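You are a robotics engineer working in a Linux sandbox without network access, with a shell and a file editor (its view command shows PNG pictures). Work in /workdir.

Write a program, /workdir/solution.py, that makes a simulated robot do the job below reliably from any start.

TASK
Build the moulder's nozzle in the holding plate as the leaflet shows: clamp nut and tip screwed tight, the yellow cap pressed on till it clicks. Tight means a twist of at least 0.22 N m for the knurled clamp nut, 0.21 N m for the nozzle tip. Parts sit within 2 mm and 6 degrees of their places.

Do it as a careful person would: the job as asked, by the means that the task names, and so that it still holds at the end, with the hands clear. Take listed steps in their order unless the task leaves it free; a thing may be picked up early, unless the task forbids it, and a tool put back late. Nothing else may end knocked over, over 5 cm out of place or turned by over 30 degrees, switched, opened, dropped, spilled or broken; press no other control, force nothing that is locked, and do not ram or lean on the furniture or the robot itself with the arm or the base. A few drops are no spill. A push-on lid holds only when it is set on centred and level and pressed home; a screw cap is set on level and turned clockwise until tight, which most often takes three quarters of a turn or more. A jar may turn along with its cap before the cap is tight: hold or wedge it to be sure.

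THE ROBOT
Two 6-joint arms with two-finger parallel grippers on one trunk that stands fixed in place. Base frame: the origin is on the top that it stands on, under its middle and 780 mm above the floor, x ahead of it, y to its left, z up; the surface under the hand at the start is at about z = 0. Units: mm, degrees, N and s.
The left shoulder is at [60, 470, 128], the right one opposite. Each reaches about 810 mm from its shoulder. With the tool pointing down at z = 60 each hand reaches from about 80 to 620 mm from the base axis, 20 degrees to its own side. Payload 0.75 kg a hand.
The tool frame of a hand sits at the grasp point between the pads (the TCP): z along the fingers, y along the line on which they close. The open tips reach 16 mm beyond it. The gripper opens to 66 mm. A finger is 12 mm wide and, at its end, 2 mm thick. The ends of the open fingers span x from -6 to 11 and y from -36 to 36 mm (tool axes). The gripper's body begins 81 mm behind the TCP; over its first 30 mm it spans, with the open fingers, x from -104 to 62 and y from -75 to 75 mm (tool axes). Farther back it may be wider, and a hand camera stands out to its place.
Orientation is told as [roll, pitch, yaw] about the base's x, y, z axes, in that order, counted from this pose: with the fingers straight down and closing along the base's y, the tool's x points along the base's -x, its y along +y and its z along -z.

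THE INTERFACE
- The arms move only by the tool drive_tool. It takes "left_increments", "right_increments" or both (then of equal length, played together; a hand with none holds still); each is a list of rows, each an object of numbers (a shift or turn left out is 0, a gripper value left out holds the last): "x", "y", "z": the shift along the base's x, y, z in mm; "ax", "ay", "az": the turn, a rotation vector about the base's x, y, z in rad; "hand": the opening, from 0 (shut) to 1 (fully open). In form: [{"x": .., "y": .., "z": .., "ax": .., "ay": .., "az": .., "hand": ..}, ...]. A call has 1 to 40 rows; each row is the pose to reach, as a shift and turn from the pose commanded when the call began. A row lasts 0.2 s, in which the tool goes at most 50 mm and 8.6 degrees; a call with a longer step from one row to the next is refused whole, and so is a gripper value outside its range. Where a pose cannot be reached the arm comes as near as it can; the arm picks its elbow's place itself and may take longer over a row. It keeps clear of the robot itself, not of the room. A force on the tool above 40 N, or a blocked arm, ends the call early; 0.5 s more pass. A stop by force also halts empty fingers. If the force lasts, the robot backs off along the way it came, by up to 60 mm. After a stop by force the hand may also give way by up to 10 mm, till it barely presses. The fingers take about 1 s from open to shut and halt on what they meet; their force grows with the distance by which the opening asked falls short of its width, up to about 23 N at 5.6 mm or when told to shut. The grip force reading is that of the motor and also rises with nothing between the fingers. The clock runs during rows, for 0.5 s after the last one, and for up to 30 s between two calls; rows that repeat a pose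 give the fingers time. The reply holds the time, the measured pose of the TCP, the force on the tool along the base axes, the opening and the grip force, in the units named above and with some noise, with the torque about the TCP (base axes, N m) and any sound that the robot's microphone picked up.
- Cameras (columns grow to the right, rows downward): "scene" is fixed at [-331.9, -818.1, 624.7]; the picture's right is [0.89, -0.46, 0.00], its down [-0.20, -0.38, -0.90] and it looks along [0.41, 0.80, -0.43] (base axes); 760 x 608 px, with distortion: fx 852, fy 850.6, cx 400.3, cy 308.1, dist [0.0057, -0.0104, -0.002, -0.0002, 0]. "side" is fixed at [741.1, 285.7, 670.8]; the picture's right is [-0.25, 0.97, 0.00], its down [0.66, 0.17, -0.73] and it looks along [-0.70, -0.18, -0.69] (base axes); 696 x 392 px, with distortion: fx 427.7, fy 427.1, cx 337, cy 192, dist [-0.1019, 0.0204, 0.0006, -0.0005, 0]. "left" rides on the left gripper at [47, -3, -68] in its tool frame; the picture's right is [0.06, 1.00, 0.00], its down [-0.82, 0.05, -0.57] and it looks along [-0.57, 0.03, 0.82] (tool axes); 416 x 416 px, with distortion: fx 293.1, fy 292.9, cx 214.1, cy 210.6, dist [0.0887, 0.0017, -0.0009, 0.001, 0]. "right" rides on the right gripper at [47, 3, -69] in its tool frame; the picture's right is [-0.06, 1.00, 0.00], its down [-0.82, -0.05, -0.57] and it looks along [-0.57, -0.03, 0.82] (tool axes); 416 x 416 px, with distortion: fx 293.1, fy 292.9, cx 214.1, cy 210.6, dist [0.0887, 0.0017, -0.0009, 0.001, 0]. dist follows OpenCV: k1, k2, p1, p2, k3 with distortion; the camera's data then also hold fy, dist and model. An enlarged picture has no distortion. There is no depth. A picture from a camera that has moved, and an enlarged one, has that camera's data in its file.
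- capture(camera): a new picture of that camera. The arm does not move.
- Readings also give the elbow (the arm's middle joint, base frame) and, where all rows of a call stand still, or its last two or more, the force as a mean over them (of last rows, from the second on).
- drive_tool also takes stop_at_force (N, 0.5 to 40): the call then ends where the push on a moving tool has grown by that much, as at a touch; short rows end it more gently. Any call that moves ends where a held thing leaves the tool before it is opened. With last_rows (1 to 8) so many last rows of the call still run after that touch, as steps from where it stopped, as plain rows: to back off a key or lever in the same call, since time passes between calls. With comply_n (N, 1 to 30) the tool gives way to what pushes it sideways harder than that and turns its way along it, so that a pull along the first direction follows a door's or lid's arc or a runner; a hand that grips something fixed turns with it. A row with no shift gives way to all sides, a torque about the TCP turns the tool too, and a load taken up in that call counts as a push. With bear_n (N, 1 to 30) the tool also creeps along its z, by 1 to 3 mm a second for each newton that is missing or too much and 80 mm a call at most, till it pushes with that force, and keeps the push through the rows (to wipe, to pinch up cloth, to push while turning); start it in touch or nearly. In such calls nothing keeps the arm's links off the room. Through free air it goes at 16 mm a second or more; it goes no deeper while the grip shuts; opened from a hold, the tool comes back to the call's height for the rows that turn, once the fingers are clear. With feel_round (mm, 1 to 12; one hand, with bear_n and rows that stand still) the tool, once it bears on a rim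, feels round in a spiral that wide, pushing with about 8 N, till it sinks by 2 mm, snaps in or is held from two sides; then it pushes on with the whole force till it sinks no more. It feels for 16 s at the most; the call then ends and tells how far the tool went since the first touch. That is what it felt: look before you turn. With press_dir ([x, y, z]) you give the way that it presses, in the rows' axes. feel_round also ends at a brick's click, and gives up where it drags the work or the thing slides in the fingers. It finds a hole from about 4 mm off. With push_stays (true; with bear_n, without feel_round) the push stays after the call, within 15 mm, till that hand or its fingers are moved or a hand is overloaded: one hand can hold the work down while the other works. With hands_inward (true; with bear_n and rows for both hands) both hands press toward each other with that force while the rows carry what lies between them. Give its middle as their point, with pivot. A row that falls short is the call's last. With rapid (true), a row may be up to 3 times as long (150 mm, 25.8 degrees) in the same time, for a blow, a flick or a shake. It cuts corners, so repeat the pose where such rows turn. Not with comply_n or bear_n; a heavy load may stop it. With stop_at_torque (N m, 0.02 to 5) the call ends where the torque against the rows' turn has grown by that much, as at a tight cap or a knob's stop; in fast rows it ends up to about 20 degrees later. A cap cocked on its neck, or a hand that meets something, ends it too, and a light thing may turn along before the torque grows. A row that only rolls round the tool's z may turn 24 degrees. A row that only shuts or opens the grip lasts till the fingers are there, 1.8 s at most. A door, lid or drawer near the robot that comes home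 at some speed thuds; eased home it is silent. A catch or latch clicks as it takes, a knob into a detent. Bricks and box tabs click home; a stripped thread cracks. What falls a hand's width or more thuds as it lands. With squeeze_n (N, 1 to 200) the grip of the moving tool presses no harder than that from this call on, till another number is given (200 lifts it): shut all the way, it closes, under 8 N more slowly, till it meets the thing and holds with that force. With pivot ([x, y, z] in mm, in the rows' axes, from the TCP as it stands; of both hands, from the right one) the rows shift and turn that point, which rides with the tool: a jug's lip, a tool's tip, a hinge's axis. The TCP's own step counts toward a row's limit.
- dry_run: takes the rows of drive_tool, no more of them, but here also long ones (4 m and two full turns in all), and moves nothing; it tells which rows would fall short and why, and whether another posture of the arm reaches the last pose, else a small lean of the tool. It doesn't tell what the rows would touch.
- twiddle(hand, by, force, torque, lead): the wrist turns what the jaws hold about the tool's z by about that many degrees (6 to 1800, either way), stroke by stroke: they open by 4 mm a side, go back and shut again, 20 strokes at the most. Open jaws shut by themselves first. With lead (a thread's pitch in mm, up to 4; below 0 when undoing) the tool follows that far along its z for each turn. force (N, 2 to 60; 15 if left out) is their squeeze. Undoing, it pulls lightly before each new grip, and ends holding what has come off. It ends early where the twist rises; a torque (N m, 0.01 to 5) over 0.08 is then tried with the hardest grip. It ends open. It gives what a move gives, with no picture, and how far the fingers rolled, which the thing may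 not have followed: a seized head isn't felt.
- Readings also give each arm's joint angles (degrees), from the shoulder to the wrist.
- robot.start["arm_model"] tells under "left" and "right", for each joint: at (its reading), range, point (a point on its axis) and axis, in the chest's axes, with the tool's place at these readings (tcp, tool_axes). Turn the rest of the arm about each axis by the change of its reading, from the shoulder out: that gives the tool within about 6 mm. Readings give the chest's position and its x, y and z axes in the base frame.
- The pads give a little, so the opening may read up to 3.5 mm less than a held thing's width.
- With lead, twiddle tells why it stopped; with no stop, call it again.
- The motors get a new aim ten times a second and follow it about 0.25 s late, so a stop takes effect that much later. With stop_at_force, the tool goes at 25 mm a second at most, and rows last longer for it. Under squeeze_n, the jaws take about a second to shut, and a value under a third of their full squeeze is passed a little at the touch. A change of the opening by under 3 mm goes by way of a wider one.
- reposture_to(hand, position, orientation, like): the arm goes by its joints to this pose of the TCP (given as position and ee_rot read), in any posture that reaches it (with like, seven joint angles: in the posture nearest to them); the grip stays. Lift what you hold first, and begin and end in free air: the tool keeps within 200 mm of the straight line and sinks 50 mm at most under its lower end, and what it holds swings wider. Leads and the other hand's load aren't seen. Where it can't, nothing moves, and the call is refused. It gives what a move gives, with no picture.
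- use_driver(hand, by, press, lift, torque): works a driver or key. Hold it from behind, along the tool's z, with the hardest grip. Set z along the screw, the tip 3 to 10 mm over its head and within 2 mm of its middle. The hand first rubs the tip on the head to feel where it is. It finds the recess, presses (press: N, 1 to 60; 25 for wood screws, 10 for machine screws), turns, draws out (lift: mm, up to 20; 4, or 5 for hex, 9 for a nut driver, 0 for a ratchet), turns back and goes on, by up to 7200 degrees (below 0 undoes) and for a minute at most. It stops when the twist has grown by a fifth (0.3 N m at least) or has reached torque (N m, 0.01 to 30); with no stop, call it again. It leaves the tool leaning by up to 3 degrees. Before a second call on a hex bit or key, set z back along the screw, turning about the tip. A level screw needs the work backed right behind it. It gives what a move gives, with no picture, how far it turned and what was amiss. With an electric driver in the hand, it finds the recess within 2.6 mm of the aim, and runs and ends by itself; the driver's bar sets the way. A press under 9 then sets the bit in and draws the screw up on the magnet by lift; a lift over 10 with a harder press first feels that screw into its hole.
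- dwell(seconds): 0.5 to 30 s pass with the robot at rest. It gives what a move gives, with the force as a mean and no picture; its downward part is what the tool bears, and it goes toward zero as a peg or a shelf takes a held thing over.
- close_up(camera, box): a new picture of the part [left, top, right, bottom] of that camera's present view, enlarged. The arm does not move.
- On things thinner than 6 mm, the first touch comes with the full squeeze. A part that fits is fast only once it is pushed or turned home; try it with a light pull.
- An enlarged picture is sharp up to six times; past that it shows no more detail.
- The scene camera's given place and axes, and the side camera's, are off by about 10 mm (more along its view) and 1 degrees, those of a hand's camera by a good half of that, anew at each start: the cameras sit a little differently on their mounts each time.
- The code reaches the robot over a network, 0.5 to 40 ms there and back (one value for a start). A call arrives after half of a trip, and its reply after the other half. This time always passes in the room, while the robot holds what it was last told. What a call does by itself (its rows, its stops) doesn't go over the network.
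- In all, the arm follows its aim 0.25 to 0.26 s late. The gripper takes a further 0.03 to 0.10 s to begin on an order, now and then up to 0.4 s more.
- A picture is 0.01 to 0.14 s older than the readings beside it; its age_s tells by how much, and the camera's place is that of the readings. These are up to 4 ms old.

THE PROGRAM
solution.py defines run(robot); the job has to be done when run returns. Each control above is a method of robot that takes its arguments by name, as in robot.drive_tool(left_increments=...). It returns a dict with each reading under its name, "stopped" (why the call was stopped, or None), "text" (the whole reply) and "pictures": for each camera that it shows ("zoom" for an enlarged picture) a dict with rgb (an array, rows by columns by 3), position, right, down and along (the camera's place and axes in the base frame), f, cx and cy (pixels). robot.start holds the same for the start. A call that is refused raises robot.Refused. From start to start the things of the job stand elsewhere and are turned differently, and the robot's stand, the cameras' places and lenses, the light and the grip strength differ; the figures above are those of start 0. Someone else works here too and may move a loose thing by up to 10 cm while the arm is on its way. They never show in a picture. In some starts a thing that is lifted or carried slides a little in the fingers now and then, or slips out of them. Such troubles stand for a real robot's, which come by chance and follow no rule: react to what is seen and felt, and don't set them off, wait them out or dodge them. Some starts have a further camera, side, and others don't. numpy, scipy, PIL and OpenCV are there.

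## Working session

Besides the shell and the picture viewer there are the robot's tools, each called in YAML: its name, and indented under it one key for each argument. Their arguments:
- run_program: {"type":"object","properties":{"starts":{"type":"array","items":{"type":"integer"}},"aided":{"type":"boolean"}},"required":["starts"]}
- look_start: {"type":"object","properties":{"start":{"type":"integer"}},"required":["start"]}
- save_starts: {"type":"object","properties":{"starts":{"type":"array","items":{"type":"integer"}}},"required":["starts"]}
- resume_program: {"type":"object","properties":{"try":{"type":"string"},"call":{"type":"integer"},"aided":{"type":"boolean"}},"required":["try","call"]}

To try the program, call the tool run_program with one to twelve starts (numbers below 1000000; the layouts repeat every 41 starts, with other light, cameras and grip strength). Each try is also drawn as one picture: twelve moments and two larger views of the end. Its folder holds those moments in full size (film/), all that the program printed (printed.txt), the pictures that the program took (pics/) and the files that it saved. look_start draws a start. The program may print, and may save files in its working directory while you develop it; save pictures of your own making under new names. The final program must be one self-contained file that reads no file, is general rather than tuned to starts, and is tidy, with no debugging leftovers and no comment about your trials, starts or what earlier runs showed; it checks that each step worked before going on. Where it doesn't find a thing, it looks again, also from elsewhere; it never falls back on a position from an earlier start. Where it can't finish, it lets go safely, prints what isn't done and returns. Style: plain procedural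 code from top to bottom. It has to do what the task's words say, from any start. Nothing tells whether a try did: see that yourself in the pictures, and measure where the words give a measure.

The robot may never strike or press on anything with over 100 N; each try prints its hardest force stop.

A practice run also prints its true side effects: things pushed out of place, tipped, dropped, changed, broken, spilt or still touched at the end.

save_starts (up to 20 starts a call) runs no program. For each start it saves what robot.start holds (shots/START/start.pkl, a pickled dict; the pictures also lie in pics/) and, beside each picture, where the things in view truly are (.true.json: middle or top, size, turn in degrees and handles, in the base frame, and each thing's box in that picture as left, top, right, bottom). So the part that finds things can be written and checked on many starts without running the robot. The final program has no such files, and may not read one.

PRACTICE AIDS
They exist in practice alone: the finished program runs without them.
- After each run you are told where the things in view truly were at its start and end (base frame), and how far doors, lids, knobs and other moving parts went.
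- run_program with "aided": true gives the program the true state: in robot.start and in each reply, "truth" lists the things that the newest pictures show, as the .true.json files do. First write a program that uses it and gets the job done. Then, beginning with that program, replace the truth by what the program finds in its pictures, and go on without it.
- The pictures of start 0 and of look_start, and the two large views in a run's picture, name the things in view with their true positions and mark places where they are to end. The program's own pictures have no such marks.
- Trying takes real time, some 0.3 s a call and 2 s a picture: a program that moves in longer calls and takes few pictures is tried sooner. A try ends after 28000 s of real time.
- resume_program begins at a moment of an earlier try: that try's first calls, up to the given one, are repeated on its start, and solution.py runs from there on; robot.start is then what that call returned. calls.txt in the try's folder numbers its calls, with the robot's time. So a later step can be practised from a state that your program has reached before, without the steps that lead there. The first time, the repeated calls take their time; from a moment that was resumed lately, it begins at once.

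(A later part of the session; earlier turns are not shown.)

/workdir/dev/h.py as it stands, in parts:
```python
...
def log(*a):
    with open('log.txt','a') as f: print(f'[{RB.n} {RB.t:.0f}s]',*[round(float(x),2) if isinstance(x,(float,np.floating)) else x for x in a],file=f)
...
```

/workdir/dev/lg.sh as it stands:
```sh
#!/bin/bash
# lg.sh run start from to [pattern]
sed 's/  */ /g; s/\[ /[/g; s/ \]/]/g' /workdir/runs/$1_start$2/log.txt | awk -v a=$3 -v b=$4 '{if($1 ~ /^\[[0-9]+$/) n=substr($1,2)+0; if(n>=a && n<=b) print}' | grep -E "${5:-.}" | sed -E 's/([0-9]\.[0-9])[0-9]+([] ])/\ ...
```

run_program:
  starts: [0,6,8,14,16,17,19,20,30,33,36,5]
  aided: true

```text
start 0: the program ran to its end; ended at 1233 s after 645 calls; force stops 0; side effects: none; picture: runs/023_start0/film.png
truly, at the start (base frame, mm): holding plate middle [274.0, 104.0, 16.0], turned -91.0 degrees; nozzle body middle [87.0, -123.0, 15.0], turned 94.0 degrees; melt filter middle [359.0, 38.0, 8.0], turned -89.0 degrees; mixing element middle [107.0, -80.0, 9.0], turned 68.0 degrees; mixing element middle [309.0, -47.0, 17.0], turned -1.0 degrees; mixing element middle [228.0, -10.0, 17.0], turned -16.0 degrees; mixing element middle [126.0, 88.0, 9.0], turned -11.0 degrees; insulating ring middle [220.0, 245.0, 13.0], turned -90.0 degrees; heater band middle [220.0, 398.0, 15.0], turned -149.0 degrees; heater band middle [306.0, 312.0, 18.0], turned 3.0 degrees; sensor ring middle [290.0, 239.0, 13.0], turned 180.0 degrees; heater band middle [360.0, 343.0, 18.0], turned 0.0 degrees; copper sealing ring middle [168.0, 145.0, 4.0], turned 142.0 degrees; knurled clamp nut middle [360.0, 245.0, 14.0], turned -90.0 degrees; nozzle tip middle [52.0, 109.0, 18.0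], turned -101.0 degrees; tip cap middle [253.0, -132.0, 16.0], turned -16.0 degrees
truly, at the end (base frame, mm): holding plate middle [274.0, 104.0, 16.0], turned -91.0 degrees; nozzle body middle [274.0, 104.0, 84.0], turned -94.0 degrees; melt filter middle [274.0, 104.0, 68.0], turned 129.0 degrees; mixing element middle [274.0, 105.0, 102.0], turned 36.0 degrees; mixing element middle [274.0, 105.0, 85.0], turned -54.0 degrees; mixing element middle [274.0, 105.0, 137.0], turned 132.0 degrees; mixing element middle [274.0, 105.0, 120.0], turned 62.0 degrees; insulating ring middle [274.0, 104.0, 42.0], turned -12.0 degrees; heater band middle [278.0, 103.0, 77.0], turned -96.0 degrees; heater band middle [278.0, 105.0, 57.0], turned -93.0 degrees; sensor ring middle [279.0, 105.0, 91.0], turned -90.0 degrees; heater band middle [278.0, 105.0, 106.0], turned -94.0 degrees; copper sealing ring middle [274.0, 105.0, 134.0], turned -84.0 degrees; knurled clamp nut middle [274.0, 104.0, 122.0], turned -34.0 degrees; nozzle tip middle [274.0, 104.0, 156.0], turned -106.0 degrees; tip cap middle [274.0, 105.0, 172.0], turned 73.0 degrees
tip cap: it isn't where it was seen

start 6: the program ran to its end; ended at 1048 s after 558 calls; force stops 0; side effects: none; picture: runs/023_start6/film.png
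truly, at the start (base frame, mm): holding plate middle [279.0, 102.0, 16.0], turned -89.0 degrees; nozzle body middle [126.0, 146.0, 64.0], turned -58.0 degrees; melt filter middle [186.0, 201.0, 16.0], turned 41.0 degrees; mixing element middle [128.0, 224.0, 9.0], turned -47.0 degrees; mixing element middle [415.0, -38.0, 8.0], turned 93.0 degrees; mixing element middle [405.0, -81.0, 8.0], turned 90.0 degrees; mixing element middle [340.0, -141.0, 17.0], turned 116.0 degrees; insulating ring middle [234.0, 283.0, 13.0], turned 93.0 degrees; heater band middle [216.0, 343.0, 18.0], turned 0.0 degrees; heater band middle [288.0, 343.0, 18.0], turned 0.0 degrees; sensor ring middle [285.0, 219.0, 13.0], turned -63.0 degrees; heater band middle [360.0, 343.0, 18.0], turned 0.0 degrees; copper sealing ring middle [178.0, -51.0, 12.0], turned 66.0 degrees; knurled clamp nut middle [360.0, 245.0, 14.0], turned -90.0 degrees; nozzle tip middle [161.0, -139.0, 23.0], turned 107.0 degrees; tip cap middle [65.0, 73.0, 8.0], turned -10.0 degrees
truly, at the end (base frame, mm): holding plate middle [279.0, 102.0, 16.0], turned -89.0 degrees; nozzle body middle [279.0, 102.0, 84.0], turned -32.0 degrees; melt filter middle [279.0, 102.0, 68.0], turned 137.0 degrees; mixing element middle [279.0, 102.0, 102.0], turned -96.0 degrees; mixing element middle [279.0, 102.0, 120.0], turned 108.0 degrees; mixing element middle [279.0, 102.0, 137.0], turned -1.0 degrees; mixing element middle [279.0, 102.0, 85.0], turned 89.0 degrees; insulating ring middle [279.0, 101.0, 42.0], turned -35.0 degrees; heater band middle [284.0, 102.0, 77.0], turned -90.0 degrees; heater band middle [284.0, 101.0, 57.0], turned -94.0 degrees; sensor ring middle [284.0, 102.0, 91.0], turned -93.0 degrees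; heater band middle [284.0, 102.0, 106.0], turned -93.0 degrees; copper sealing ring middle [279.0, 102.0, 134.0], turned -60.0 degrees; knurled clamp nut middle [279.0, 102.0, 122.0], turned -40.0 degrees; nozzle tip middle [279.0, 102.0, 156.0], turned 136.0 degrees; tip cap middle [279.0, 102.0, 172.0], turned -51.0 degrees
mixing element: the fingers didn't get hold of it

start 8: the simulator could not run this start; take another

start 14: the program ran to its end; ended at 1197 s after 601 calls; force stops 0; side effects: none; picture: runs/023_start14/film.png
truly, at the start (base frame, mm): holding plate middle [285.0, 0.0, 16.0], turned -90.0 degrees; nozzle body middle [436.0, -280.0, 38.0], turned -148.0 degrees; melt filter middle [76.0, -108.0, 8.0], turned 36.0 degrees; mixing element middle [327.0, -99.0, 17.0], turned 60.0 degrees; mixing element middle [251.0, -141.0, 17.0], turned -87.0 degrees; mixing element middle [88.0, 60.0, 9.0], turned 4.0 degrees; mixing element middle [332.0, -142.0, 17.0], turned -34.0 degrees; insulating ring middle [223.0, 118.0, 13.0], turned 39.0 degrees; heater band middle [216.0, 243.0, 18.0], turned 0.0 degrees; heater band middle [288.0, 243.0, 18.0], turned 0.0 degrees; sensor ring middle [290.0, 139.0, 13.0], turned 180.0 degrees; heater band middle [360.0, 243.0, 18.0], turned 0.0 degrees; copper sealing ring middle [140.0, -135.0, 4.0], turned 121.0 degrees; knurled clamp nut middle [360.0, 145.0, 14.0], turned -90.0 degrees; nozzle tip middle [114.0, 106.0, 18.0], turned -91.0 degrees; tip cap middle [370.0, 3.0, 8.0], turned 45.0 degrees
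truly, at the end (base frame, mm): holding plate middle [285.0, 0.0, 16.0], turned -90.0 degrees; nozzle body middle [285.0, 0.0, 84.0], turned -92.0 degrees; melt filter middle [285.0, 0.0, 68.0], turned 106.0 degrees; mixing element middle [285.0, 0.0, 85.0], turned 111.0 degrees; mixing element middle [285.0, 0.0, 120.0], turned -5.0 degrees; mixing element middle [285.0, 0.0, 137.0], turned -106.0 degrees; mixing element middle [285.0, 0.0, 102.0], turned -140.0 degrees; insulating ring middle [285.0, 0.0, 42.0], turned 41.0 degrees; heater band middle [290.0, -1.0, 106.0], turned -93.0 degrees; heater band middle [290.0, -1.0, 57.0], turned -96.0 degrees; sensor ring middle [290.0, -1.0, 91.0], turned -93.0 degrees; heater band middle [290.0, -1.0, 77.0], turned -92.0 degrees; copper sealing ring middle [285.0, -1.0, 134.0], turned 89.0 degrees; knurled clamp nut middle [285.0, 0.0, 122.0], turned 163.0 degrees; nozzle tip middle [285.0, 0.0, 156.0], turned 14.0 degrees; tip cap middle [285.0, 0.0, 172.0], turned 87.0 degrees

start 16: the program ran to its end; ended at 1159 s after 615 calls; force stops 0; side effects: none; picture: runs/023_start16/film.png
truly, at the start (base frame, mm): holding plate middle [282.0, 10.0, 16.0], turned -90.0 degrees; nozzle body middle [131.0, -56.0, 64.0], turned -13.0 degrees; melt filter middle [364.0, 105.0, 16.0], turned 109.0 degrees; mixing element middle [365.0, -50.0, 9.0], turned -47.0 degrees; mixing element middle [57.0, -244.0, 9.0], turned -49.0 degrees; mixing element middle [268.0, -165.0, 17.0], turned -156.0 degrees; mixing element middle [360.0, -238.0, 17.0], turned -13.0 degrees; insulating ring middle [221.0, 162.0, 13.0], turned -105.0 degrees; heater band middle [216.0, 243.0, 18.0], turned 0.0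 degrees; heater band middle [296.0, 229.0, 18.0], turned 102.0 degrees; sensor ring middle [290.0, 139.0, 13.0], turned 180.0 degrees; heater band middle [360.0, 243.0, 18.0], turned 0.0 degrees; copper sealing ring middle [120.0, 126.0, 4.0], turned -162.0 degrees; knurled clamp nut middle [237.0, 329.0, 6.0], turned -14.0 degrees; nozzle tip middle [404.0, -190.0, 23.0], turned -44.0 degrees; tip cap middle [158.0, -215.0, 9.0], turned -87.0 degrees
truly, at the end (base frame, mm): holding plate middle [282.0, 10.0, 16.0], turned -90.0 degrees; nozzle body middle [282.0, 10.0, 84.0], turned -93.0 degrees; melt filter middle [282.0, 9.0, 68.0], turned 165.0 degrees; mixing element middle [282.0, 10.0, 120.0], turned 26.0 degrees; mixing element middle [282.0, 10.0, 137.0], turned 55.0 degrees; mixing element middle [282.0, 10.0, 85.0], turned -153.0 degrees; mixing element middle [282.0, 10.0, 102.0], turned 12.0 degrees; insulating ring middle [282.0, 9.0, 42.0], turned -99.0 degrees; heater band middle [287.0, 10.0, 77.0], turned -93.0 degrees; heater band middle [287.0, 9.0, 57.0], turned -93.0 degrees; sensor ring middle [288.0, 10.0, 91.0], turned -93.0 degrees; heater band middle [287.0, 10.0, 106.0], turned -93.0 degrees; copper sealing ring middle [282.0, 9.0, 134.0], turned 76.0 degrees; knurled clamp nut middle [282.0, 10.0, 122.0], turned 54.0 degrees; nozzle tip middle [282.0, 10.0, 156.0], turned -67.0 degrees; tip cap middle [282.0, 10.0, 172.0], turned -159.0 degrees
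melt filter: it doesn't go on

start 17: the program ran to its end; ended at 1017 s after 469 calls; force stops 0; side effects: none; picture: runs/023_start17/film.png
truly, at the start (base frame, mm): holding plate middle [285.0, 100.0, 16.0], turned -90.0 degrees; nozzle body middle [435.0, -190.0, 33.0], turned -153.0 degrees; melt filter middle [145.0, 170.0, 8.0], turned -46.0 degrees; mixing element middle [180.0, -75.0, 17.0], turned 112.0 degrees; mixing element middle [313.0, -143.0, 17.0], turned -4.0 degrees; mixing element middle [325.0, -8.0, 17.0], turned 168.0 degrees; mixing element middle [72.0, 118.0, 9.0], turned -62.0 degrees; insulating ring middle [227.0, 222.0, 13.0], turned -2.0 degrees; heater band middle [214.0, 302.0, 18.0], turned 93.0 degrees; heater band middle [288.0, 343.0, 18.0], turned 0.0 degrees; sensor ring middle [290.0, 239.0, 13.0], turned -180.0 degrees; heater band middle [360.0, 343.0, 18.0], turned 0.0 degrees; copper sealing ring middle [72.0, -65.0, 4.0], turned 145.0 degrees; knurled clamp nut middle [348.0, 229.0, 14.0], turned -4.0 degrees; nozzle tip middle [288.0, -59.0, 26.0], turned 36.0 degrees; tip cap middle [44.0, 211.0, 8.0], turned -178.0 degrees
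truly, at the end (base frame, mm): holding plate middle [285.0, 100.0, 16.0], turned -90.0 degrees; nozzle body middle [285.0, 100.0, 84.0], turned -29.0 degrees; melt filter middle [285.0, 100.0, 68.0], turned 75.0 degrees; mixing element middle [285.0, 100.0, 137.0], turned 1.0 degrees; mixing element middle [285.0, 100.0, 102.0], turned -11.0 degrees; mixing element middle [285.0, 100.0, 120.0], turned -170.0 degrees; mixing element middle [285.0, 100.0, 85.0], turned 46.0 degrees; insulating ring middle [285.0, 100.0, 43.0], turned -43.0 degrees; heater band middle [214.0, 302.0, 18.0], turned 93.0 degrees; heater band middle [288.0, 343.0, 18.0], turned 0.0 degrees; sensor ring middle [290.0, 239.0, 13.0], turned -180.0 degrees; heater band middle [360.0, 343.0, 18.0], turned 0.0 degrees; copper sealing ring middle [72.0, -65.0, 4.0], turned 145.0 degrees; knurled clamp nut middle [348.0, 229.0, 14.0], turned -4.0 degrees; nozzle tip middle [225.0, -117.0, 26.0], turned 26.0 degrees; tip cap middle [44.0, 211.0, 8.0], turned -178.0 degrees
nozzle body: the nozzle isn't where it was
nozzle body: the nozzle isn't where it was
insulating ring: no hand can get at it
insulating ring: no hand can get at it
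FAILED Stuck("the insulating ring can't be found")

start 19: the program ran to its end; ended at 1191 s after 621 calls; force stops 0; side effects: none; picture: runs/023_start19/film.png
truly, at the start (base frame, mm): holding plate middle [277.0, -6.0, 16.0], turned -88.0 degrees; nozzle body middle [99.0, -116.0, 64.0], turned 106.0 degrees; melt filter middle [225.0, 194.0, 16.0], turned -74.0 degrees; mixing element middle [81.0, 82.0, 9.0], turned 90.0 degrees; mixing element middle [409.0, -221.0, 8.0], turned 90.0 degrees; mixing element middle [158.0, 7.0, 9.0], turned -72.0 degrees; mixing element middle [175.0, -39.0, 9.0], turned -55.0 degrees; insulating ring middle [220.0, 145.0, 13.0], turned -90.0 degrees; heater band middle [216.0, 243.0, 18.0], turned 0.0 degrees; heater band middle [288.0, 243.0, 18.0], turned 0.0 degrees; sensor ring middle [290.0, 139.0, 13.0], turned 180.0 degrees; heater band middle [360.0, 243.0, 18.0], turned 0.0 degrees; copper sealing ring middle [161.0, -268.0, 8.0], turned -130.0 degrees; knurled clamp nut middle [360.0, 145.0, 14.0], turned -90.0 degrees; nozzle tip middle [157.0, -182.0, 22.0], turned 168.0 degrees; tip cap middle [254.0, -181.0, 16.0], turned 163.0 degrees
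truly, at the end (base frame, mm): holding plate middle [277.0, -6.0, 16.0], turned -88.0 degrees; nozzle body middle [277.0, -6.0, 84.0], turned -31.0 degrees; melt filter middle [276.0, -6.0, 68.0], turned 157.0 degrees; mixing element middle [276.0, -6.0, 85.0], turned 2.0 degrees; mixing element middle [276.0, -6.0, 137.0], turned 134.0 degrees; mixing element middle [276.0, -7.0, 120.0], turned 168.0 degrees; mixing element middle [276.0, -7.0, 102.0], turned -174.0 degrees; insulating ring middle [277.0, -6.0, 42.0], turned -107.0 degrees; heater band middle [282.0, -6.0, 77.0], turned -93.0 degrees; heater band middle [282.0, -7.0, 57.0], turned -89.0 degrees; sensor ring middle [283.0, -7.0, 91.0], turned -91.0 degrees; heater band middle [281.0, -6.0, 106.0], turned -92.0 degrees; copper sealing ring middle [277.0, -7.0, 134.0], turned 109.0 degrees; knurled clamp nut middle [277.0, -6.0, 122.0], turned -132.0 degrees; nozzle tip middle [277.0, -6.0, 156.0], turned -162.0 degrees; tip cap middle [277.0, -6.0, 172.0], turned 172.0 degrees

start 20: the program ran to its end; ended at 1152 s after 590 calls; force stops 0; side effects: none; picture: runs/023_start20/film.png
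truly, at the start (base frame, mm): holding plate middle [317.0, 0.0, 16.0], turned -92.0 degrees; nozzle body middle [197.0, -261.0, 72.0], turned 59.0 degrees; melt filter middle [135.0, 100.0, 8.0], turned -18.0 degrees; mixing element middle [263.0, -279.0, 17.0], turned 90.0 degrees; mixing element middle [319.0, -252.0, 17.0], turned 108.0 degrees; mixing element middle [119.0, -72.0, 9.0], turned 175.0 degrees; mixing element middle [188.0, -76.0, 8.0], turned 1.0 degrees; insulating ring middle [220.0, 145.0, 13.0], turned -90.0 degrees; heater band middle [217.0, 262.0, 18.0], turned -70.0 degrees; heater band middle [288.0, 243.0, 18.0], turned 0.0 degrees; sensor ring middle [290.0, 139.0, 13.0], turned -180.0 degrees; heater band middle [360.0, 243.0, 18.0], turned 0.0 degrees; copper sealing ring middle [264.0, -187.0, 12.0], turned 50.0 degrees; knurled clamp nut middle [355.0, 179.0, 14.0], turned 87.0 degrees; nozzle tip middle [388.0, -192.0, 26.0], turned 163.0 degrees; tip cap middle [304.0, -112.0, 16.0], turned -144.0 degrees
truly, at the end (base frame, mm): holding plate middle [317.0, 0.0, 16.0], turned -92.0 degrees; nozzle body middle [317.0, 0.0, 84.0], turned -35.0 degrees; melt filter middle [317.0, 0.0, 68.0], turned 123.0 degrees; mixing element middle [317.0, 0.0, 102.0], turned -82.0 degrees; mixing element middle [317.0, 0.0, 137.0], turned 64.0 degrees; insulating ring middle [317.0, 0.0, 42.0], turned -63.0 degrees; heater band middle [322.0, -1.0, 57.0], turned -96.0 degrees; heater band middle [322.0, 0.0, 77.0], turned -93.0 degrees; sensor ring middle [323.0, -1.0, 91.0], turned -100.0 degrees; heater band middle [322.0, 0.0, 106.0], turned -94.0 degrees; copper sealing ring middle [317.0, -1.0, 134.0], turned -86.0 degrees; knurled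 clamp nut middle [317.0, 0.0, 122.0], turned 156.0 degrees; nozzle tip middle [317.0, 0.0, 156.0], turned 131.0 degrees; tip cap middle [317.0, 0.0, 172.0], turned -161.0 degrees; reject bin middle [360.0, 490.0, 30.0], turned -90.0 degrees; air hose middle [439.0, -483.0, 82.0]
nozzle tip: the nozzle isn't where it was

start 30: the program ran to its end; ended at 1115 s after 571 calls; force stops 0; side effects: none; picture: runs/023_start30/film.png
truly, at the start (base frame, mm): holding plate middle [296.0, 5.0, 16.0], turned 16.0 degrees; nozzle body middle [350.0, -130.0, 72.0], turned -90.0 degrees; melt filter middle [413.0, -236.0, 8.0], turned 91.0 degrees; mixing element middle [86.0, -255.0, 9.0], turned 6.0 degrees; mixing element middle [39.0, -72.0, 9.0], turned -74.0 degrees; mixing element middle [244.0, -78.0, 8.0], turned 1.0 degrees; mixing element middle [260.0, -219.0, 17.0], turned 121.0 degrees; insulating ring middle [220.0, 145.0, 13.0], turned -90.0 degrees; heater band middle [224.0, 330.0, 10.0], turned 157.0 degrees; heater band middle [275.0, 226.0, 18.0], turned -99.0 degrees; sensor ring middle [290.0, 139.0, 13.0], turned 180.0 degrees; heater band middle [360.0, 243.0, 18.0], turned 0.0 degrees; copper sealing ring middle [100.0, -207.0, 4.0], turned -73.0 degrees; knurled clamp nut middle [360.0, 145.0, 14.0], turned -90.0 degrees; nozzle tip middle [319.0, -259.0, 26.0], turned 96.0 degrees; tip cap middle [277.0, -141.0, 16.0], turned -107.0 degrees
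truly, at the end (base frame, mm): holding plate middle [296.0, 5.0, 16.0], turned 16.0 degrees; nozzle body middle [296.0, 5.0, 84.0], turned -167.0 degrees; mixing element middle [296.0, 5.0, 102.0], turned -72.0 degrees; mixing element middle [296.0, 5.0, 85.0], turned -150.0 degrees; mixing element middle [296.0, 5.0, 137.0], turned 21.0 degrees; mixing element middle [296.0, 5.0, 120.0], turned 125.0 degrees; insulating ring middle [296.0, 4.0, 42.0], turned -87.0 degrees; heater band middle [297.0, 0.0, 77.0], turned -168.0 degrees; heater band middle [297.0, 0.0, 57.0], turned -168.0 degrees; sensor ring middle [298.0, 0.0, 91.0], turned -163.0 degrees; heater band middle [300.0, 2.0, 106.0], turned -136.0 degrees; copper sealing ring middle [100.0, -207.0, 4.0], turned -73.0 degrees; knurled clamp nut middle [296.0, 5.0, 122.0], turned -126.0 degrees; nozzle tip middle [319.0, -260.0, 26.0], turned 96.0 degrees; tip cap middle [277.0, -142.0, 16.0], turned -106.0 degrees; first near bristle tips middle [464.0, -156.0, 147.0], slid to -0.0 (shut 0.0, open 28.0)
truly, parts that move: first near bristle tips slides from 0 (shut) to 28 (open) mm: -0 at the start, -0 to -0 on the way, -0 at the end
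FAILED Stuck("the knurled clamp nut doesn't screw tight")

start 33: the program ran to its end; ended at 1069 s after 547 calls; force stops 0; side effects: none; picture: runs/023_start33/film.png
truly, at the start (base frame, mm): holding plate middle [259.0, 18.0, 16.0], turned 174.0 degrees; nozzle body middle [78.0, -218.0, 15.0], turned -77.0 degrees; melt filter middle [56.0, -91.0, 8.0], turned 119.0 degrees; mixing element middle [101.0, -148.0, 9.0], turned -64.0 degrees; mixing element middle [269.0, -222.0, 17.0], turned -70.0 degrees; mixing element middle [294.0, -69.0, 9.0], turned -80.0 degrees; mixing element middle [103.0, -20.0, 9.0], turned -97.0 degrees; insulating ring middle [220.0, 145.0, 13.0], turned -90.0 degrees; heater band middle [271.0, 227.0, 18.0], turned 43.0 degrees; heater band middle [217.0, 350.0, 10.0], turned -5.0 degrees; sensor ring middle [290.0, 139.0, 13.0], turned 180.0 degrees; heater band middle [360.0, 243.0, 18.0], turned 0.0 degrees; copper sealing ring middle [240.0, -89.0, 10.0], turned 151.0 degrees; knurled clamp nut middle [360.0, 145.0, 14.0], turned -90.0 degrees; nozzle tip middle [341.0, -121.0, 26.0], turned 163.0 degrees; tip cap middle [184.0, -152.0, 16.0], turned -109.0 degrees
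truly, at the end (base frame, mm): holding plate middle [259.0, 18.0, 16.0], turned 174.0 degrees; nozzle body middle [259.0, 18.0, 84.0], turned 51.0 degrees; melt filter middle [259.0, 18.0, 68.0], turned 74.0 degrees; mixing element middle [259.0, 19.0, 120.0], turned -134.0 degrees; mixing element middle [259.0, 19.0, 85.0], turned -25.0 degrees; mixing element middle [259.0, 19.0, 137.0], turned -77.0 degrees; mixing element middle [259.0, 19.0, 102.0], turned -115.0 degrees; insulating ring middle [259.0, 18.0, 42.0], turned -110.0 degrees; heater band middle [260.0, 23.0, 57.0], turned -10.0 degrees; heater band middle [259.0, 23.0, 77.0], turned -10.0 degrees; sensor ring middle [260.0, 24.0, 91.0], turned -5.0 degrees; heater band middle [260.0, 23.0, 106.0], turned -9.0 degrees; copper sealing ring middle [259.0, 18.0, 134.0], turned 98.0 degrees; knurled clamp nut middle [259.0, 18.0, 122.0], turned -36.0 degrees; nozzle tip middle [259.0, 18.0, 156.0], turned 138.0 degrees; tip cap middle [259.0, 18.0, 172.0], turned -91.0 degrees

start 36: the program ran to its end; ended at 955 s after 510 calls; force stops 0; side effects: none; picture: runs/023_start36/film.png
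truly, at the start (base frame, mm): holding plate middle [285.0, 200.0, 16.0], turned -90.0 degrees; nozzle body middle [89.0, -3.0, 64.0], turned 147.0 degrees; melt filter middle [192.0, 258.0, 8.0], turned 108.0 degrees; mixing element middle [183.0, 141.0, 9.0], turned 104.0 degrees; mixing element middle [155.0, 209.0, 9.0], turned -40.0 degrees; mixing element middle [290.0, 81.0, 17.0], turned -153.0 degrees; mixing element middle [301.0, -11.0, 17.0], turned -108.0 degrees; insulating ring middle [214.0, 374.0, 13.0], turned -152.0 degrees; heater band middle [228.0, 495.0, 15.0], turned -86.0 degrees; heater band middle [302.0, 400.0, 18.0], turned 0.0 degrees; sensor ring middle [290.0, 339.0, 13.0], turned 180.0 degrees; heater band middle [360.0, 443.0, 18.0], turned 0.0 degrees; copper sealing ring middle [245.0, 71.0, 12.0], turned 88.0 degrees; knurled clamp nut middle [360.0, 345.0, 14.0], turned -90.0 degrees; nozzle tip middle [350.0, 5.0, 26.0], turned -90.0 degrees; tip cap middle [38.0, 177.0, 8.0], turned 44.0 degrees
truly, at the end (base frame, mm): holding plate middle [285.0, 200.0, 16.0], turned -90.0 degrees; nozzle body middle [285.0, 200.0, 84.0], turned -153.0 degrees; melt filter middle [285.0, 200.0, 68.0], turned -162.0 degrees; mixing element middle [285.0, 200.0, 120.0], turned 92.0 degrees; mixing element middle [285.0, 200.0, 137.0], turned -61.0 degrees; mixing element middle [285.0, 200.0, 102.0], turned -103.0 degrees; mixing element middle [285.0, 200.0, 85.0], turned -113.0 degrees; insulating ring middle [285.0, 200.0, 42.0], turned -131.0 degrees; heater band middle [290.0, 200.0, 106.0], turned -94.0 degrees; heater band middle [290.0, 200.0, 57.0], turned -95.0 degrees; sensor ring middle [291.0, 200.0, 91.0], turned -93.0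 degrees; heater band middle [290.0, 201.0, 77.0], turned -91.0 degrees; copper sealing ring middle [285.0, 200.0, 134.0], turned 17.0 degrees; knurled clamp nut middle [285.0, 200.0, 122.0], turned -11.0 degrees; nozzle tip middle [285.0, 200.0, 156.0], turned -26.0 degrees; tip cap middle [285.0, 200.0, 172.0], turned -16.0 degrees

start 5: the program ran to its end; ended at 1151 s after 609 calls; force stops 0; side effects: none; picture: runs/023_start5/film.png
truly, at the start (base frame, mm): holding plate middle [285.0, 100.0, 16.0], turned -90.0 degrees; nozzle body middle [134.0, -176.0, 64.0], turned 178.0 degrees; melt filter middle [176.0, 73.0, 8.0], turned -12.0 degrees; mixing element middle [315.0, -75.0, 17.0], turned -4.0 degrees; mixing element middle [42.0, 154.0, 9.0], turned -165.0 degrees; mixing element middle [130.0, 12.0, 9.0], turned 117.0 degrees; mixing element middle [204.0, 2.0, 17.0], turned -146.0 degrees; insulating ring middle [214.0, 206.0, 13.0], turned 82.0 degrees; heater band middle [234.0, 439.0, 10.0], turned -109.0 degrees; heater band middle [254.0, 323.0, 18.0], turned -94.0 degrees; sensor ring middle [290.0, 239.0, 13.0], turned 180.0 degrees; heater band middle [350.0, 295.0, 18.0], turned -84.0 degrees; copper sealing ring middle [387.0, -167.0, 12.0], turned -144.0 degrees; knurled clamp nut middle [346.0, 215.0, 14.0], turned 92.0 degrees; nozzle tip middle [91.0, 116.0, 18.0], turned -41.0 degrees; tip cap middle [219.0, -133.0, 16.0], turned 163.0 degrees
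truly, at the end (base frame, mm): holding plate middle [285.0, 100.0, 16.0], turned -90.0 degrees; nozzle body middle [285.0, 100.0, 84.0], turned 27.0 degrees; melt filter middle [285.0, 100.0, 68.0], turned 48.0 degrees; mixing element middle [285.0, 100.0, 137.0], turned -1.0 degrees; mixing element middle [285.0, 101.0, 120.0], turned 160.0 degrees; mixing element middle [285.0, 100.0, 102.0], turned 92.0 degrees; mixing element middle [285.0, 100.0, 85.0], turned -82.0 degrees; insulating ring middle [285.0, 100.0, 42.0], turned 23.0 degrees; heater band middle [290.0, 100.0, 57.0], turned -93.0 degrees; heater band middle [290.0, 100.0, 77.0], turned -93.0 degrees; sensor ring middle [290.0, 100.0, 91.0], turned -93.0 degrees; heater band middle [289.0, 99.0, 106.0], turned -94.0 degrees; copper sealing ring middle [285.0, 100.0, 134.0], turned -44.0 degrees; knurled clamp nut middle [285.0, 100.0, 122.0], turned -78.0 degrees; nozzle tip middle [285.0, 100.0, 156.0], turned 13.0 degrees; tip cap middle [285.0, 100.0, 172.0], turned -178.0 degrees
mixing element: the fingers didn't get hold of it
heater band: it slipped out of the fingers
heater band: the fingers didn't get hold of it
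```

```bash
cd /workdir; for s in 0 6 14 20; do echo == $s; dev/lg.sh 023 $s 0 999 "CHECKPOINT (heat|sens|knu|copp)|spin|pushed" | cut -c1-70 | paste -sd' ' ; done
```

```text
== 0
[212 376s] CHECKPOINT heater band [235 420s] spin 0.62 5.6 [245 441s] pushed -5.62 -0.05 49.0 [0.6 -2.7 3.1] [250 452s] spin 0.59 -5.7 [260 475s] pushed 5.7 -0.09 49.0 [-1.02 0.6 2.1] [267 492s] spin 0.67 1.2 [268 493s] CHECKPOINT heater band [293 541s] spin 0.64 4.8 [301 559s] pushed -4.82 -0.04 48.4 [2.4 -1.3 2.9] [306 570s] spin 0.65 -2.5 [307 572s] CHECKPOINT sensor ring [328 607s] CHECKPOINT heater band [348 643s] CHECKPOINT knurled clamp nut [425 813s] spin 0.63 -2.3 [427 816s] spin 0.53 1.0 [429 818s] spin 0.61 -4.4 [438 838s] pushed 4.41 -0.12 49.7 [1.7 -0.0 0.5] [443 847s] spin 0.67 0.2 [445 849s] spin 0.60 4.1 [453 866s] pushed -4.07 0.06 49.0 [2.7 0.5 1.5] [458 876s] spin 0.61 -1.9 [460 878s] spin 0.52 2.1 [462 880s] spin 0.59 -3.8 [469 898s] pushed 3.82 0.01 49.4 [-0.0 0.1 -0.4] [474 907s] spin 0.60 0.3 [476 909s] spin 0.44 4.2 [484 925s] pushed -4.16 0.05 49.4 [2.5 -0.5 0.9] [489 935s] spin 0.68 -0.8 [491 937s] spin 0.50 3.2 [493 939s] spin 0.61 -2.6 [495 941s] spin 0.60 0.5 [496 942s] CHECKPOINT copper sealing ring
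== 6
[236 413s] CHECKPOINT heater band [256 451s] CHECKPOINT heater band [276 488s] CHECKPOINT sensor ring [294 518s] CHECKPOINT heater band [315 556s] CHECKPOINT knurled clamp nut [389 723s] spin 0.63 -3.3 [396 740s] pushed 3.34 -0.05 49.6 [-1.4 1.0 0.7] [401 748s] spin 0.62 -3.1 [403 750s] spin 0.49 -1.9 [405 752s] spin 0.55 -0.4 [407 755s] spin 0.52 -4.5 [417 774s] pushed 4.49 -0.09 50.0 [-0.6 -0.9 4.7] [422 783s] spin 0.66 -0.4 [424 786s] spin 0.47 0.4 [426 788s] spin 0.60 2.3 [428 790s] spin 0.59 -1.6 [429 791s] CHECKPOINT copper sealing ring
== 14
[205 398s] CHECKPOINT heater band [223 434s] CHECKPOINT heater band [243 474s] spin 0.65 -3.2 [251 493s] pushed 3.2 -0.02 48.9 [0.24 0.5 0.8] [256 503s] spin 0.64 0.7 [257 504s] CHECKPOINT sensor ring [276 541s] CHECKPOINT heater band [299 588s] spin 0.69 -11.2 [308 609s] pushed 11.25 0.03 49.1 [1.2 2.6 1.9] [313 617s] spin 0.67 -1.5 [314 619s] CHECKPOINT knurled clamp nut [434 861s] spin 0.51 -6.1 [442 879s] pushed 6.05 -0.01 49.2 [-1.1 -0.9 6.8] [447 887s] spin 0.52 -3.1 [449 890s] spin 0.54 -3.4 [458 906s] pushed 3.44 -0.05 49.3 [-0.2 -1. -0.5] [463 914s] spin 0.61 -0.3 [465 917s] spin 0.60 -0.2 [467 919s] spin 0.56 1.3 [469 922s] spin 0.68 -2.1 [470 923s] CHECKPOINT copper sealing ring
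== 20
[209 374s] CHECKPOINT heater band [232 418s] CHECKPOINT heater band [255 462s] spin 0.66 2.3 [256 464s] CHECKPOINT sensor ring [276 498s] CHECKPOINT heater band [300 542s] CHECKPOINT knurled clamp nut [381 712s] spin 0.58 -1.3 [385 719s] spin 0.58 11.4 [392 733s] pushed -11.36 0.13 48.9 [2.3 4.4 -0.0] [397 743s] spin 0.61 -1.9 [399 746s] spin 0.58 -6.0 [408 766s] pushed 5.99 -0.06 49.2 [-0.6 -0.3 3.5] [413 774s] spin 0.55 0.5 [417 782s] spin 0.54 13.6 [426 797s] pushed -13.65 0.18 49.6 [3.6 2.7 3.6] [431 808s] spin 0.67 1.3 [434 811s] spin 0.62 -4.0 [445 834s] pushed 3.99 -0.07 49.7 [-1.8 -0.7 -5.6] [450 843s] spin 0.56 2.0 [453 856s] spin 0.58 -3.9 [455 858s] spin 0.68 2.8 [457 860s] spin 0.63 0.5 [458 862s] CHECKPOINT copper sealing ring
```

```bash
cd /workdir && dev/lg.sh 023 17 0 999 | awk '/CHECKPOINT insul/{f=1} f' | head -30; echo; dev/lg.sh 023 30 0 999 | awk '/CHECKPOINT knur/{f=1} f' | tail -32 | head -24
```

```text
[215 418s] CHECKPOINT insulating ring
[215 418s] WANT insulating ring [226.68 222.33 8.] 0.0 0.4
[215 418s] grip left lean 0.0 0.0 room 9.0 0.18 0.03
[218 423s] pick 0.84 [0.51 0.7 -0.7]
[220 428s] grip miss [-0.29 0.63 -0.6]
[223 431s] load 0.85 k0 [0.22 0.2 -0.7] [-0.3 -0.4 0.5] 40.8
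[225 434s] load 0.76 k0 [0.21 -0.0 -0.2] [-0.0 0.7 -1.5] 40.8
[226 434s] nozzle l [0.5] [0.54 0.09 0.2]
[228 437s] settled [-0.24 0.24 3.0] 0.26
[229 442s] down 92.14 [-0.6 0.55 -90.1] 0.58
[229 442s] depth 90.19 0.0 
[234 452s] nozzle l [0.8] [-1.1 -0.2 2.82]
[234 452s] seat 0.63 off 2.3 [0.24 -0.3 -2.4] -0.0
[237 463s] nozzle r [0.8] [-0.64 1.96 -0.4]
[237 463s] seat 0.57 off 2.3 [0.24 -0.0 -2.1] -0.0
[243 481s] caught 0.13 [1.89 -9.5 116.7] 88.7
[298 610s] WANT insulating ring [425.56 -15.49 23.3] 94.2 0.25
[298 610s] SETBACK no hand can get at it
[312 651s] WANT insulating ring [412.23 -13.05 22.7] 94.8 0.3
[312 651s] SETBACK no hand can get at it
[469 1017s] Traceback (most recent call last):
 File "solution.py", line 1727, in run
 build(job,STEPS[k])
 ~~~~~^^^^^^^^^^^^^^
 File "solution.py", line 1643, in build
 fit_part(job, step)
 ~~~~~~~~^^^^^^^^^^^
 File "solution.py", line 1437, in fit_part
 job.wanted = locate(job, step.kind)
 ~~~~~~^^^^^^^^^^^^^^^^

[501 977s] rolled False 55.81 -0.02 32.1 [1.9 0.5 3.8]
[510 990s] nozzle l [0.4 0.1 0.3 0.5] [1.73 0.17 -0.8]
[512 993s] came down [0.67 -0.42 1.1]
[513 995s] stroke 45.4 [0.02 0.26 -1.8]
[514 997s] rolled False 30.65 -0.05 32.6 [-0.4 0.7 0.0]
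[517 1002s] stroke 43.8 [0.02 1.56 -2.0]
[518 1008s] rolled True 239.23 -0.01 43.6 [1.1 -0.1 -5.7]
[524 1021s] stroke 22.0 [-1.16 0.7 0.95]
[525 1029s] rolled False 179.79 -0.03 0.0 [4.1 3.2 4.6]
[531 1040s] stroke 45.4 [-0.05 0.28 -2.5]
[532 1042s] rolled False 27.38 0.03 34.9 [-0.1 1.1 2.1]
[539 1053s] stroke 45.6 [-1.3 0.28 -1.6]
[540 1060s] rolled True 238.99 0.05 43.3 [1.5 -1.4 -5.0]
[547 1073s] stroke 45.0 [-0.38 1.24 -7.1]
[548 1075s] rolled False 58.32 0.0 33.8 [0.24 1.9 1.3]
[554 1085s] stroke 44.0 [-1.14 0.03 -3.4]
[555 1090s] rolled False 117.09 -0.03 43.9 [-0.0 1.2 -3.4]
[564 1098s] twists [0.0, 0.17, 0.26, 0.21, 0.27, 0.34, 0.38, 0.46, 0.46]
[569 1110s] nozzle l [0.2 0.3 0.4 0.2] [1.58 0.68 0.1]
[569 1110s] seat 0.54 off 2.4 [-1.39 -0.2 -3.4] -0.0
[571 1115s] nozzle l [0.2 0.3 0.6 0.2] [-2.58 -1.22 1.4]
[571 1115s] seat 0.58 off 2.8 [0.78 0.8 -3.8] -0.0
[571 1115s] Traceback (most recent call last):
 File "solution.py", line 1727, in run
```

```bash
cd /workdir && for s in 0 6 8 14 16 17 19 20 30 33 36 5; do d=runs/023_start$s; echo $s $(ls $d | tr '\n' ' ' | sed 's/ck_[0-9]*.pkl //g') first $(stat -c %y $(ls -tr $d/ck_* | head -1) | cut -c12-19) last $(stat -c %y $d/log.txt | cut -c12-19) $(stat -c %y $d/replies.txt | cut -c12-19) $(stat -c %y $d/film.png | cut -c12-19); done 2>&1; tail -5 runs/023_start8/log.txt; tail -3 runs/023_start8/replies.txt | cut -c1-400; ps aux | head -20 | cut -c1-200
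```

```text
0 calls.txt film film.png fits log.txt pics printed.txt replies.txt solution.py first 19:12:55 last 19:50:19 19:50:19 00:00:00
6 calls.txt film film.png fits log.txt pics printed.txt replies.txt solution.py first 19:14:25 last 19:46:17 19:46:17 00:00:00
stat: cannot statx 'runs/023_start8/film.png': No such file or directory
8 fits log.txt pics printed.txt replies.txt solution.py first 19:12:05 last 19:19:53 19:20:33
14 calls.txt film film.png fits log.txt pics printed.txt replies.txt solution.py first 19:14:32 last 19:53:56 19:53:56 00:00:00
16 calls.txt film film.png fits log.txt pics printed.txt replies.txt solution.py first 19:14:00 last 19:49:41 19:49:41 00:00:00
17 calls.txt film film.png fits log.txt pics printed.txt replies.txt solution.py first 19:12:50 last 19:44:33 19:44:32 00:00:00
19 calls.txt film film.png fits log.txt pics printed.txt replies.txt solution.py first 19:14:28 last 19:49:49 19:49:49 00:00:00
20 calls.txt film film.png fits log.txt pics printed.txt replies.txt solution.py first 19:13:30 last 19:48:07 19:48:07 00:00:00
30 calls.txt film film.png fits log.txt pics printed.txt replies.txt solution.py first 19:14:41 last 19:45:41 19:45:40 00:00:00
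33 calls.txt film film.png fits log.txt pics printed.txt replies.txt solution.py first 19:14:13 last 19:57:06 19:57:06 00:00:00
36 calls.txt film film.png fits log.txt pics printed.txt replies.txt solution.py first 19:13:21 last 19:42:55 19:42:55 00:00:00
5 calls.txt film film.png fits log.txt pics printed.txt replies.txt solution.py first 19:12:58 last 19:47:56 19:47:56 00:00:00
[203 340s] down 10.77 [ 0.02  0.06 -9.16] 0.35
[204 342s] depth 9.11 0.0 
[209 351s] nozzle r [0.7] [-0.34 -0.47 -2.55]
[209 351s] seat 0.48 off 0.5 [0.14 0.2  0.86] -0.0
[210 353s] CHECKPOINT mixing element
217 368.8 drive_tool {'right_increments': 19} ([190.2, -269.8, 78.3], [14.4, -1.6, 66.2], [1.8, 0.0, 2.9], [-0.2, 0.13, 0.13], 66.0) None []
219 374.7 drive_tool {'right_increments': 23} ([282.0, -220.0, 72.1], [35.0, 21.8, -162.9], [0.7, 0.8, 1.7], [-0.13, 0.07, -0.12], 66.0) None []
221 379.5 drive_tool {'right_increments': 20} ([286.8, -267.0, 59.8], [6.8, 15.1, 88.9], [5.5, 5.9, -1.5], [-0.18, 0.18, -0.09], 66.0) None []
USER       PID %CPU %MEM    VSZ   RSS TTY      STAT START   TIME COMMAND
root         1  0.2  0.3  65728 13388 ?        S<Ll Dec22   2:14 /process_api --firecracker-init --addr 0.0.0.0:2024 --max-ws-buffer-size 32768 --block-local-connections --log-vsock-port 5002 --contro
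root         2  0.0  0.0      0     0 ?        S    Dec22   0:00 [kthreadd]
root         3  0.0  0.0      0     0 ?        S    Dec22   0:00 [pool_workqueue_release]
root         4  0.0  0.0      0     0 ?        I<   Dec22   0:00 [kworker/R-rcu_gp]
root         5  0.0  0.0      0     0 ?        I<   Dec22   0:00 [kworker/R-sync_wq]
root         6  0.0  0.0      0     0 ?        I<   Dec22   0:00 [kworker/R-kvfree_rcu_reclaim]
root         7  0.0  0.0      0     0 ?        I<   Dec22   0:00 [kworker/R-slub_flushwq]
root         8  0.0  0.0      0     0 ?        I<   Dec22   0:00 [kworker/R-netns]
root        10  0.0  0.0      0     0 ?        I<   Dec22   0:00 [kworker/0:0H-kblockd]
root        13  0.0  0.0      0     0 ?        I<   Dec22   0:00 [kworker/R-mm_percpu_wq]
root        14  0.0  0.0      0     0 ?        S    Dec22   0:00 [ksoftirqd/0]
root        15  0.0  0.0      0     0 ?        I    Dec22   0:03 [rcu_preempt]
root        16  0.0  0.0      0     0 ?        S    Dec22   0:00 [rcu_exp_par_gp_kthread_worker/0]
root        17  0.0  0.0      0     0 ?        S    Dec22   0:00 [rcu_exp_gp_kthread_worker]
root        18  0.0  0.0      0     0 ?        S    Dec22   0:00 [migration/0]
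root        19  0.0  0.0      0     0 ?        I<   Dec22   0:00 [kworker/R-vmap_drain]
root        20  0.0  0.0      0     0 ?        I<   Dec22   0:00 [kworker/R-vmap_drain_helpers]
root        21  0.0  0.0      0     0 ?        S    Dec22   0:00 [cpuhp/0]
root        22  0.0  0.0      0     0 ?        S    Dec22   0:00 [cpuhp/1]
```

```bash
cd /workdir && cat runs/023_start8/printed.txt; ls -la --time-style=full-iso runs/023_start8 runs/023_start8/pics | tail -12 | cut -c24-; ls -la --time-style=full-iso runs/023_start8 | cut -c24-; ls runs/023_start8/fits | tail -3; free -m; df -h /workdir /tmp; dmesg 2>/dev/null | tail -20 | cut -c1-200; ps aux | grep -v '\[' | cut -c1-200
```

```text
melt filter: it doesn't go on
mixing element: it isn't where it was seen
t    197 1970-01-01 00:00:00.000000000 +0000 244_zoom.json
t 179909 1970-01-01 00:00:00.000000000 +0000 244_zoom.png
t    196 1970-01-01 00:00:00.000000000 +0000 246_zoom.json
t 176148 1970-01-01 00:00:00.000000000 +0000 246_zoom.png
t    193 1970-01-01 00:00:00.000000000 +0000 248_zoom.json
t 189170 1970-01-01 00:00:00.000000000 +0000 248_zoom.png
t    196 1970-01-01 00:00:00.000000000 +0000 250_zoom.json
t 194065 1970-01-01 00:00:00.000000000 +0000 250_zoom.png
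t    200 1970-01-01 00:00:00.000000000 +0000 252_zoom.json
t 176189 1970-01-01 00:00:00.000000000 +0000 252_zoom.png
t    196 1970-01-01 00:00:00.000000000 +0000 255_zoom.json
t 170132 1970-01-01 00:00:00.000000000 +0000 255_zoom.png

nt    4096 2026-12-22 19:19:53.245428340 +0000 .
nt    4096 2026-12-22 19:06:07.769398170 +0000 ..
nt   12288 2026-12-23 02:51:23.400258710 +0000 .link
nt 1873502 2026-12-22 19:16:24.648149002 +0000 ck_131.pkl
nt 1873478 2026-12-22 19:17:27.581423016 +0000 ck_156.pkl
nt 1873465 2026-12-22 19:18:26.946097482 +0000 ck_180.pkl
nt 1873438 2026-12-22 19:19:53.250287948 +0000 ck_210.pkl
nt 1873333 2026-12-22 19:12:05.822567829 +0000 ck_40.pkl
nt 1873506 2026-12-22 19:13:28.234588337 +0000 ck_64.pkl
nt    4096 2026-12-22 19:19:51.569428279 +0000 fits
nt    4719 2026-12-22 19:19:53.250287948 +0000 log.txt
nt    4096 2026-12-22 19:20:34.817136071 +0000 pics
nt      73 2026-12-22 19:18:39.497203064 +0000 printed.txt
nt   22803 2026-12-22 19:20:33.278361802 +0000 replies.txt
nt   85677 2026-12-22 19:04:33.248819375 +0000 solution.py
0199_037.jpg
0209_038.jpg
0209_039.jpg
               total        used        free      shared  buff/cache   available
Mem:            3984         347        3357          13         517        3637
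Swap:              0           0           0
Filesystem      Size  Used Avail Use% Mounted on
/dev/vda        252G  4.3G   77G   6% /
/dev/vda        252G  4.3G   77G   6% /
USER       PID %CPU %MEM    VSZ   RSS TTY      STAT START   TIME COMMAND
root         1  0.2  0.3  65728 13400 ?        S<Ll Dec22   2:14 /process_api --firecracker-init --addr 0.0.0.0:2024 --max-ws-buffer-size 32768 --block-local-connections --log-vsock-port 5002 --contro
root       444  0.0  0.0   5544  1064 ?        Sl   Dec22   0:02 line_io_tools/binary_backend --uid 1000 --gid 1000 --startup-timeout 60 --env {"AWS_CA_BUNDLE": "/etc/ssl/certs/ca-certificates.crt", "
agent      445  0.0  0.1   6000  5020 ?        Ss   Dec22   0:00 bash /dev/fd/3
agent     6358  0.0  0.0   6000  3260 ?        S    02:52   0:00 bash /dev/fd/3
agent     6359  0.0  0.0   5740  2772 ?        S    02:52   0:00 bash /dev/fd/3
agent     6374  0.0  0.1   7112  4240 ?        R    02:52   0:00 ps aux
agent     6376  0.0  0.0   7696  3368 ?        S    02:52   0:00 cut -c1-200
```

```bash
cd /workdir && cat > dev/q3.py <<'EOF'
import re,glob,sys,collections,numpy as np
run=sys.argv[1]
D=collections.defaultdict(list)
for f in sorted(glob.glob(f'/workdir/runs/{run}_start*/log.txt')):
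    s=f.split('start')[1].split('/')[0]; cur=None; last=None
    for l in open(f):
        if 'CHECKPOINT' in l: cur=l.split('CHECKPOINT')[1].strip()
        if '] nozzle ' in l: last=[float(x) for x in re.findall(r'\[([^\[\]]*)\]',l)[-1].split()]; 
        m=re.search(r'seat (\S+) off (\S+) \[(.*)\]',l)
        if m: D[cur].append((s,float(m[1]),float(m[2]),[float(x) for x in m[3].split()],last))
np.set_printoptions(precision=1,suppress=True,linewidth=200)
for k,v in D.items():
    o=np.array([e[3] for e in v]); n=np.array([e[4] for e in v])
    print(k,len(v),'like',np.percentile([e[1] for e in v],[0,10,50])*100,'dz mean/sd',o[:,2].mean().round(1),o[:,2].std().round(1),'xy',o[:,:2].std().round(1),'sight mean',n.mean(0),'sd',n.std(0),[(e[0],e[2]) for e in v if e[2]>=1.7])
EOF
python3 dev/q3.py 023; dev/lg.sh 023 30 0 999 | awk '/CHECKPOINT knur/{f=1} f' | head -42 | tail -34 | cut -c1-80
```

```text
nozzle body 12 like [39.  39.4 44. ] dz mean/sd 1.2 0.3 xy 0.5 sight mean [-1.1 -1.  -0.7] sd [1.  1.2 1.2] []
melt filter 13 like [35.  49.2 53. ] dz mean/sd 1.1 0.7 xy 0.5 sight mean [-0.4  0.3 -1.2] sd [0.3 0.6 0.8] [('20', 2.0)]
mixing element 47 like [30.  34.6 41. ] dz mean/sd 0.3 0.8 xy 0.3 sight mean [-0.3 -0.1 -1.3] sd [0.4 0.6 0.7] []
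insulating ring 13 like [57.  58.2 60. ] dz mean/sd -0.8 1.1 xy 0.3 sight mean [-0.8  0.5  0.5] sd [0.9 0.8 1. ] [('17', 2.3), ('17', 2.3), ('20', 2.2)]
heater band 31 like [43. 45. 49.] dz mean/sd -0.3 0.9 xy 0.4 sight mean [-0.3 -0.1  0.5] sd [1.1 1.1 1. ] [('30', 2.5), ('30', 1.7)]
sensor ring 10 like [46. 46. 48.] dz mean/sd -0.5 0.6 xy 0.4 sight mean [-0.6 -0.3  0.6] sd [1.  0.8 0.9] []
knurled clamp nut 21 like [45. 49. 53.] dz mean/sd -0.1 1.3 xy 0.6 sight mean [-0.  -0.1  0.8] sd [1.1 1.  1.1] [('30', 2.4), ('30', 2.8)]
copper sealing ring 9 like [46.  48.4 52. ] dz mean/sd -0.3 0.4 xy 0.5 sight mean [-0.1 -0.5 -0.7] sd [1.2 1.  1. ] []
nozzle tip 18 like [41.  45.8 51. ] dz mean/sd -0.0 1.0 xy 0.6 sight mean [-0.  -0.3  0.1] sd [1.  1.1 1. ] []
tip cap 10 like [52.  52.9 58. ] dz mean/sd -1.4 0.7 xy 0.3 sight mean [-0.1  0.1  0.3] sd [1.  1.1 1. ] [('20', 2.3), ('20', 1.7), ('5', 1.7)]
[421 808s] settled [-0.25 -0.75 5.4] 0.18
[422 810s] down 26.0 [-0.15 0.19 -27.1] 0.22
[423 812s] depth 29.94 -0.5 
[429 826s] nozzle r [0.5 0.3 0.6 0.4] [-2.54 1.32 1.6]
[429 826s] seat 0.56 off 0.1 [-0.06 0.1 -0.0] -0.0
[433 838s] nozzle l [0.4 0.4 0.5 0.3] [1.59 -2.54 -1.5]
[438 846s] came down [0.17 -0.42 -0.1]
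[439 848s] stroke 44.4 [-0.95 0.5 -0.21]
[440 855s] rolled True 238.65 0.05 42.9 [2.9 0.1 -0.1]
[445 865s] stroke 45.1 [-1.35 -0.8 -2.01]
[446 867s] rolled False 60.26 -0.02 32.5 [-2.0 0.4 2.4]
[452 877s] stroke 44.5 [-1.47 1.49 -1.7]
[453 879s] rolled False 50.73 0.01 31.5 [-1.1 1.2 4.]
[460 891s] stroke 45.6 [-0.76 0.2 -1.14]
[461 893s] rolled False 31.12 -0.04 33.9 [-2.0 -0.9 2.9]
[468 904s] stroke 44.7 [0.48 4.09 -5.8]
[469 911s] rolled True 239.48 0.03 44.0 [0.3 0.7 -8.2]
[474 921s] stroke 45.5 [1.25 0.01 -2.3]
[475 923s] rolled False 62.34 0.01 37.0 [-0.6 -0.5 1.8]
[481 933s] stroke 43.9 [1.16 0.6 -0.83]
[482 936s] rolled False 77.62 0.0 31.6 [-1.55 1.3 4.1]
[487 944s] stroke 45.7 [0.64 -0.17 -2.2]
[488 946s] rolled False 63.59 -0.05 34.1 [-2.3 -1.0 3.0]
[494 958s] stroke 22.4 [0.37 0.55 3.3]
[495 965s] rolled False 150.67 -0.01 0.0 [1.8 1.5 6.5]
[500 975s] stroke 45.6 [1.39 1.74 -0.3]
[501 977s] rolled False 55.81 -0.02 32.1 [1.9 0.5 3.8]
[510 990s] nozzle l [0.4 0.1 0.3 0.5] [1.73 0.17 -0.8]
[512 993s] came down [0.67 -0.42 1.1]
[513 995s] stroke 45.4 [0.02 0.26 -1.8]
[514 997s] rolled False 30.65 -0.05 32.6 [-0.4 0.7 0.0]
[517 1002s] stroke 43.8 [0.02 1.56 -2.0]
[518 1008s] rolled True 239.23 -0.01 43.6 [1.1 -0.1 -5.7]
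[524 1021s] stroke 22.0 [-1.16 0.7 0.95]
```

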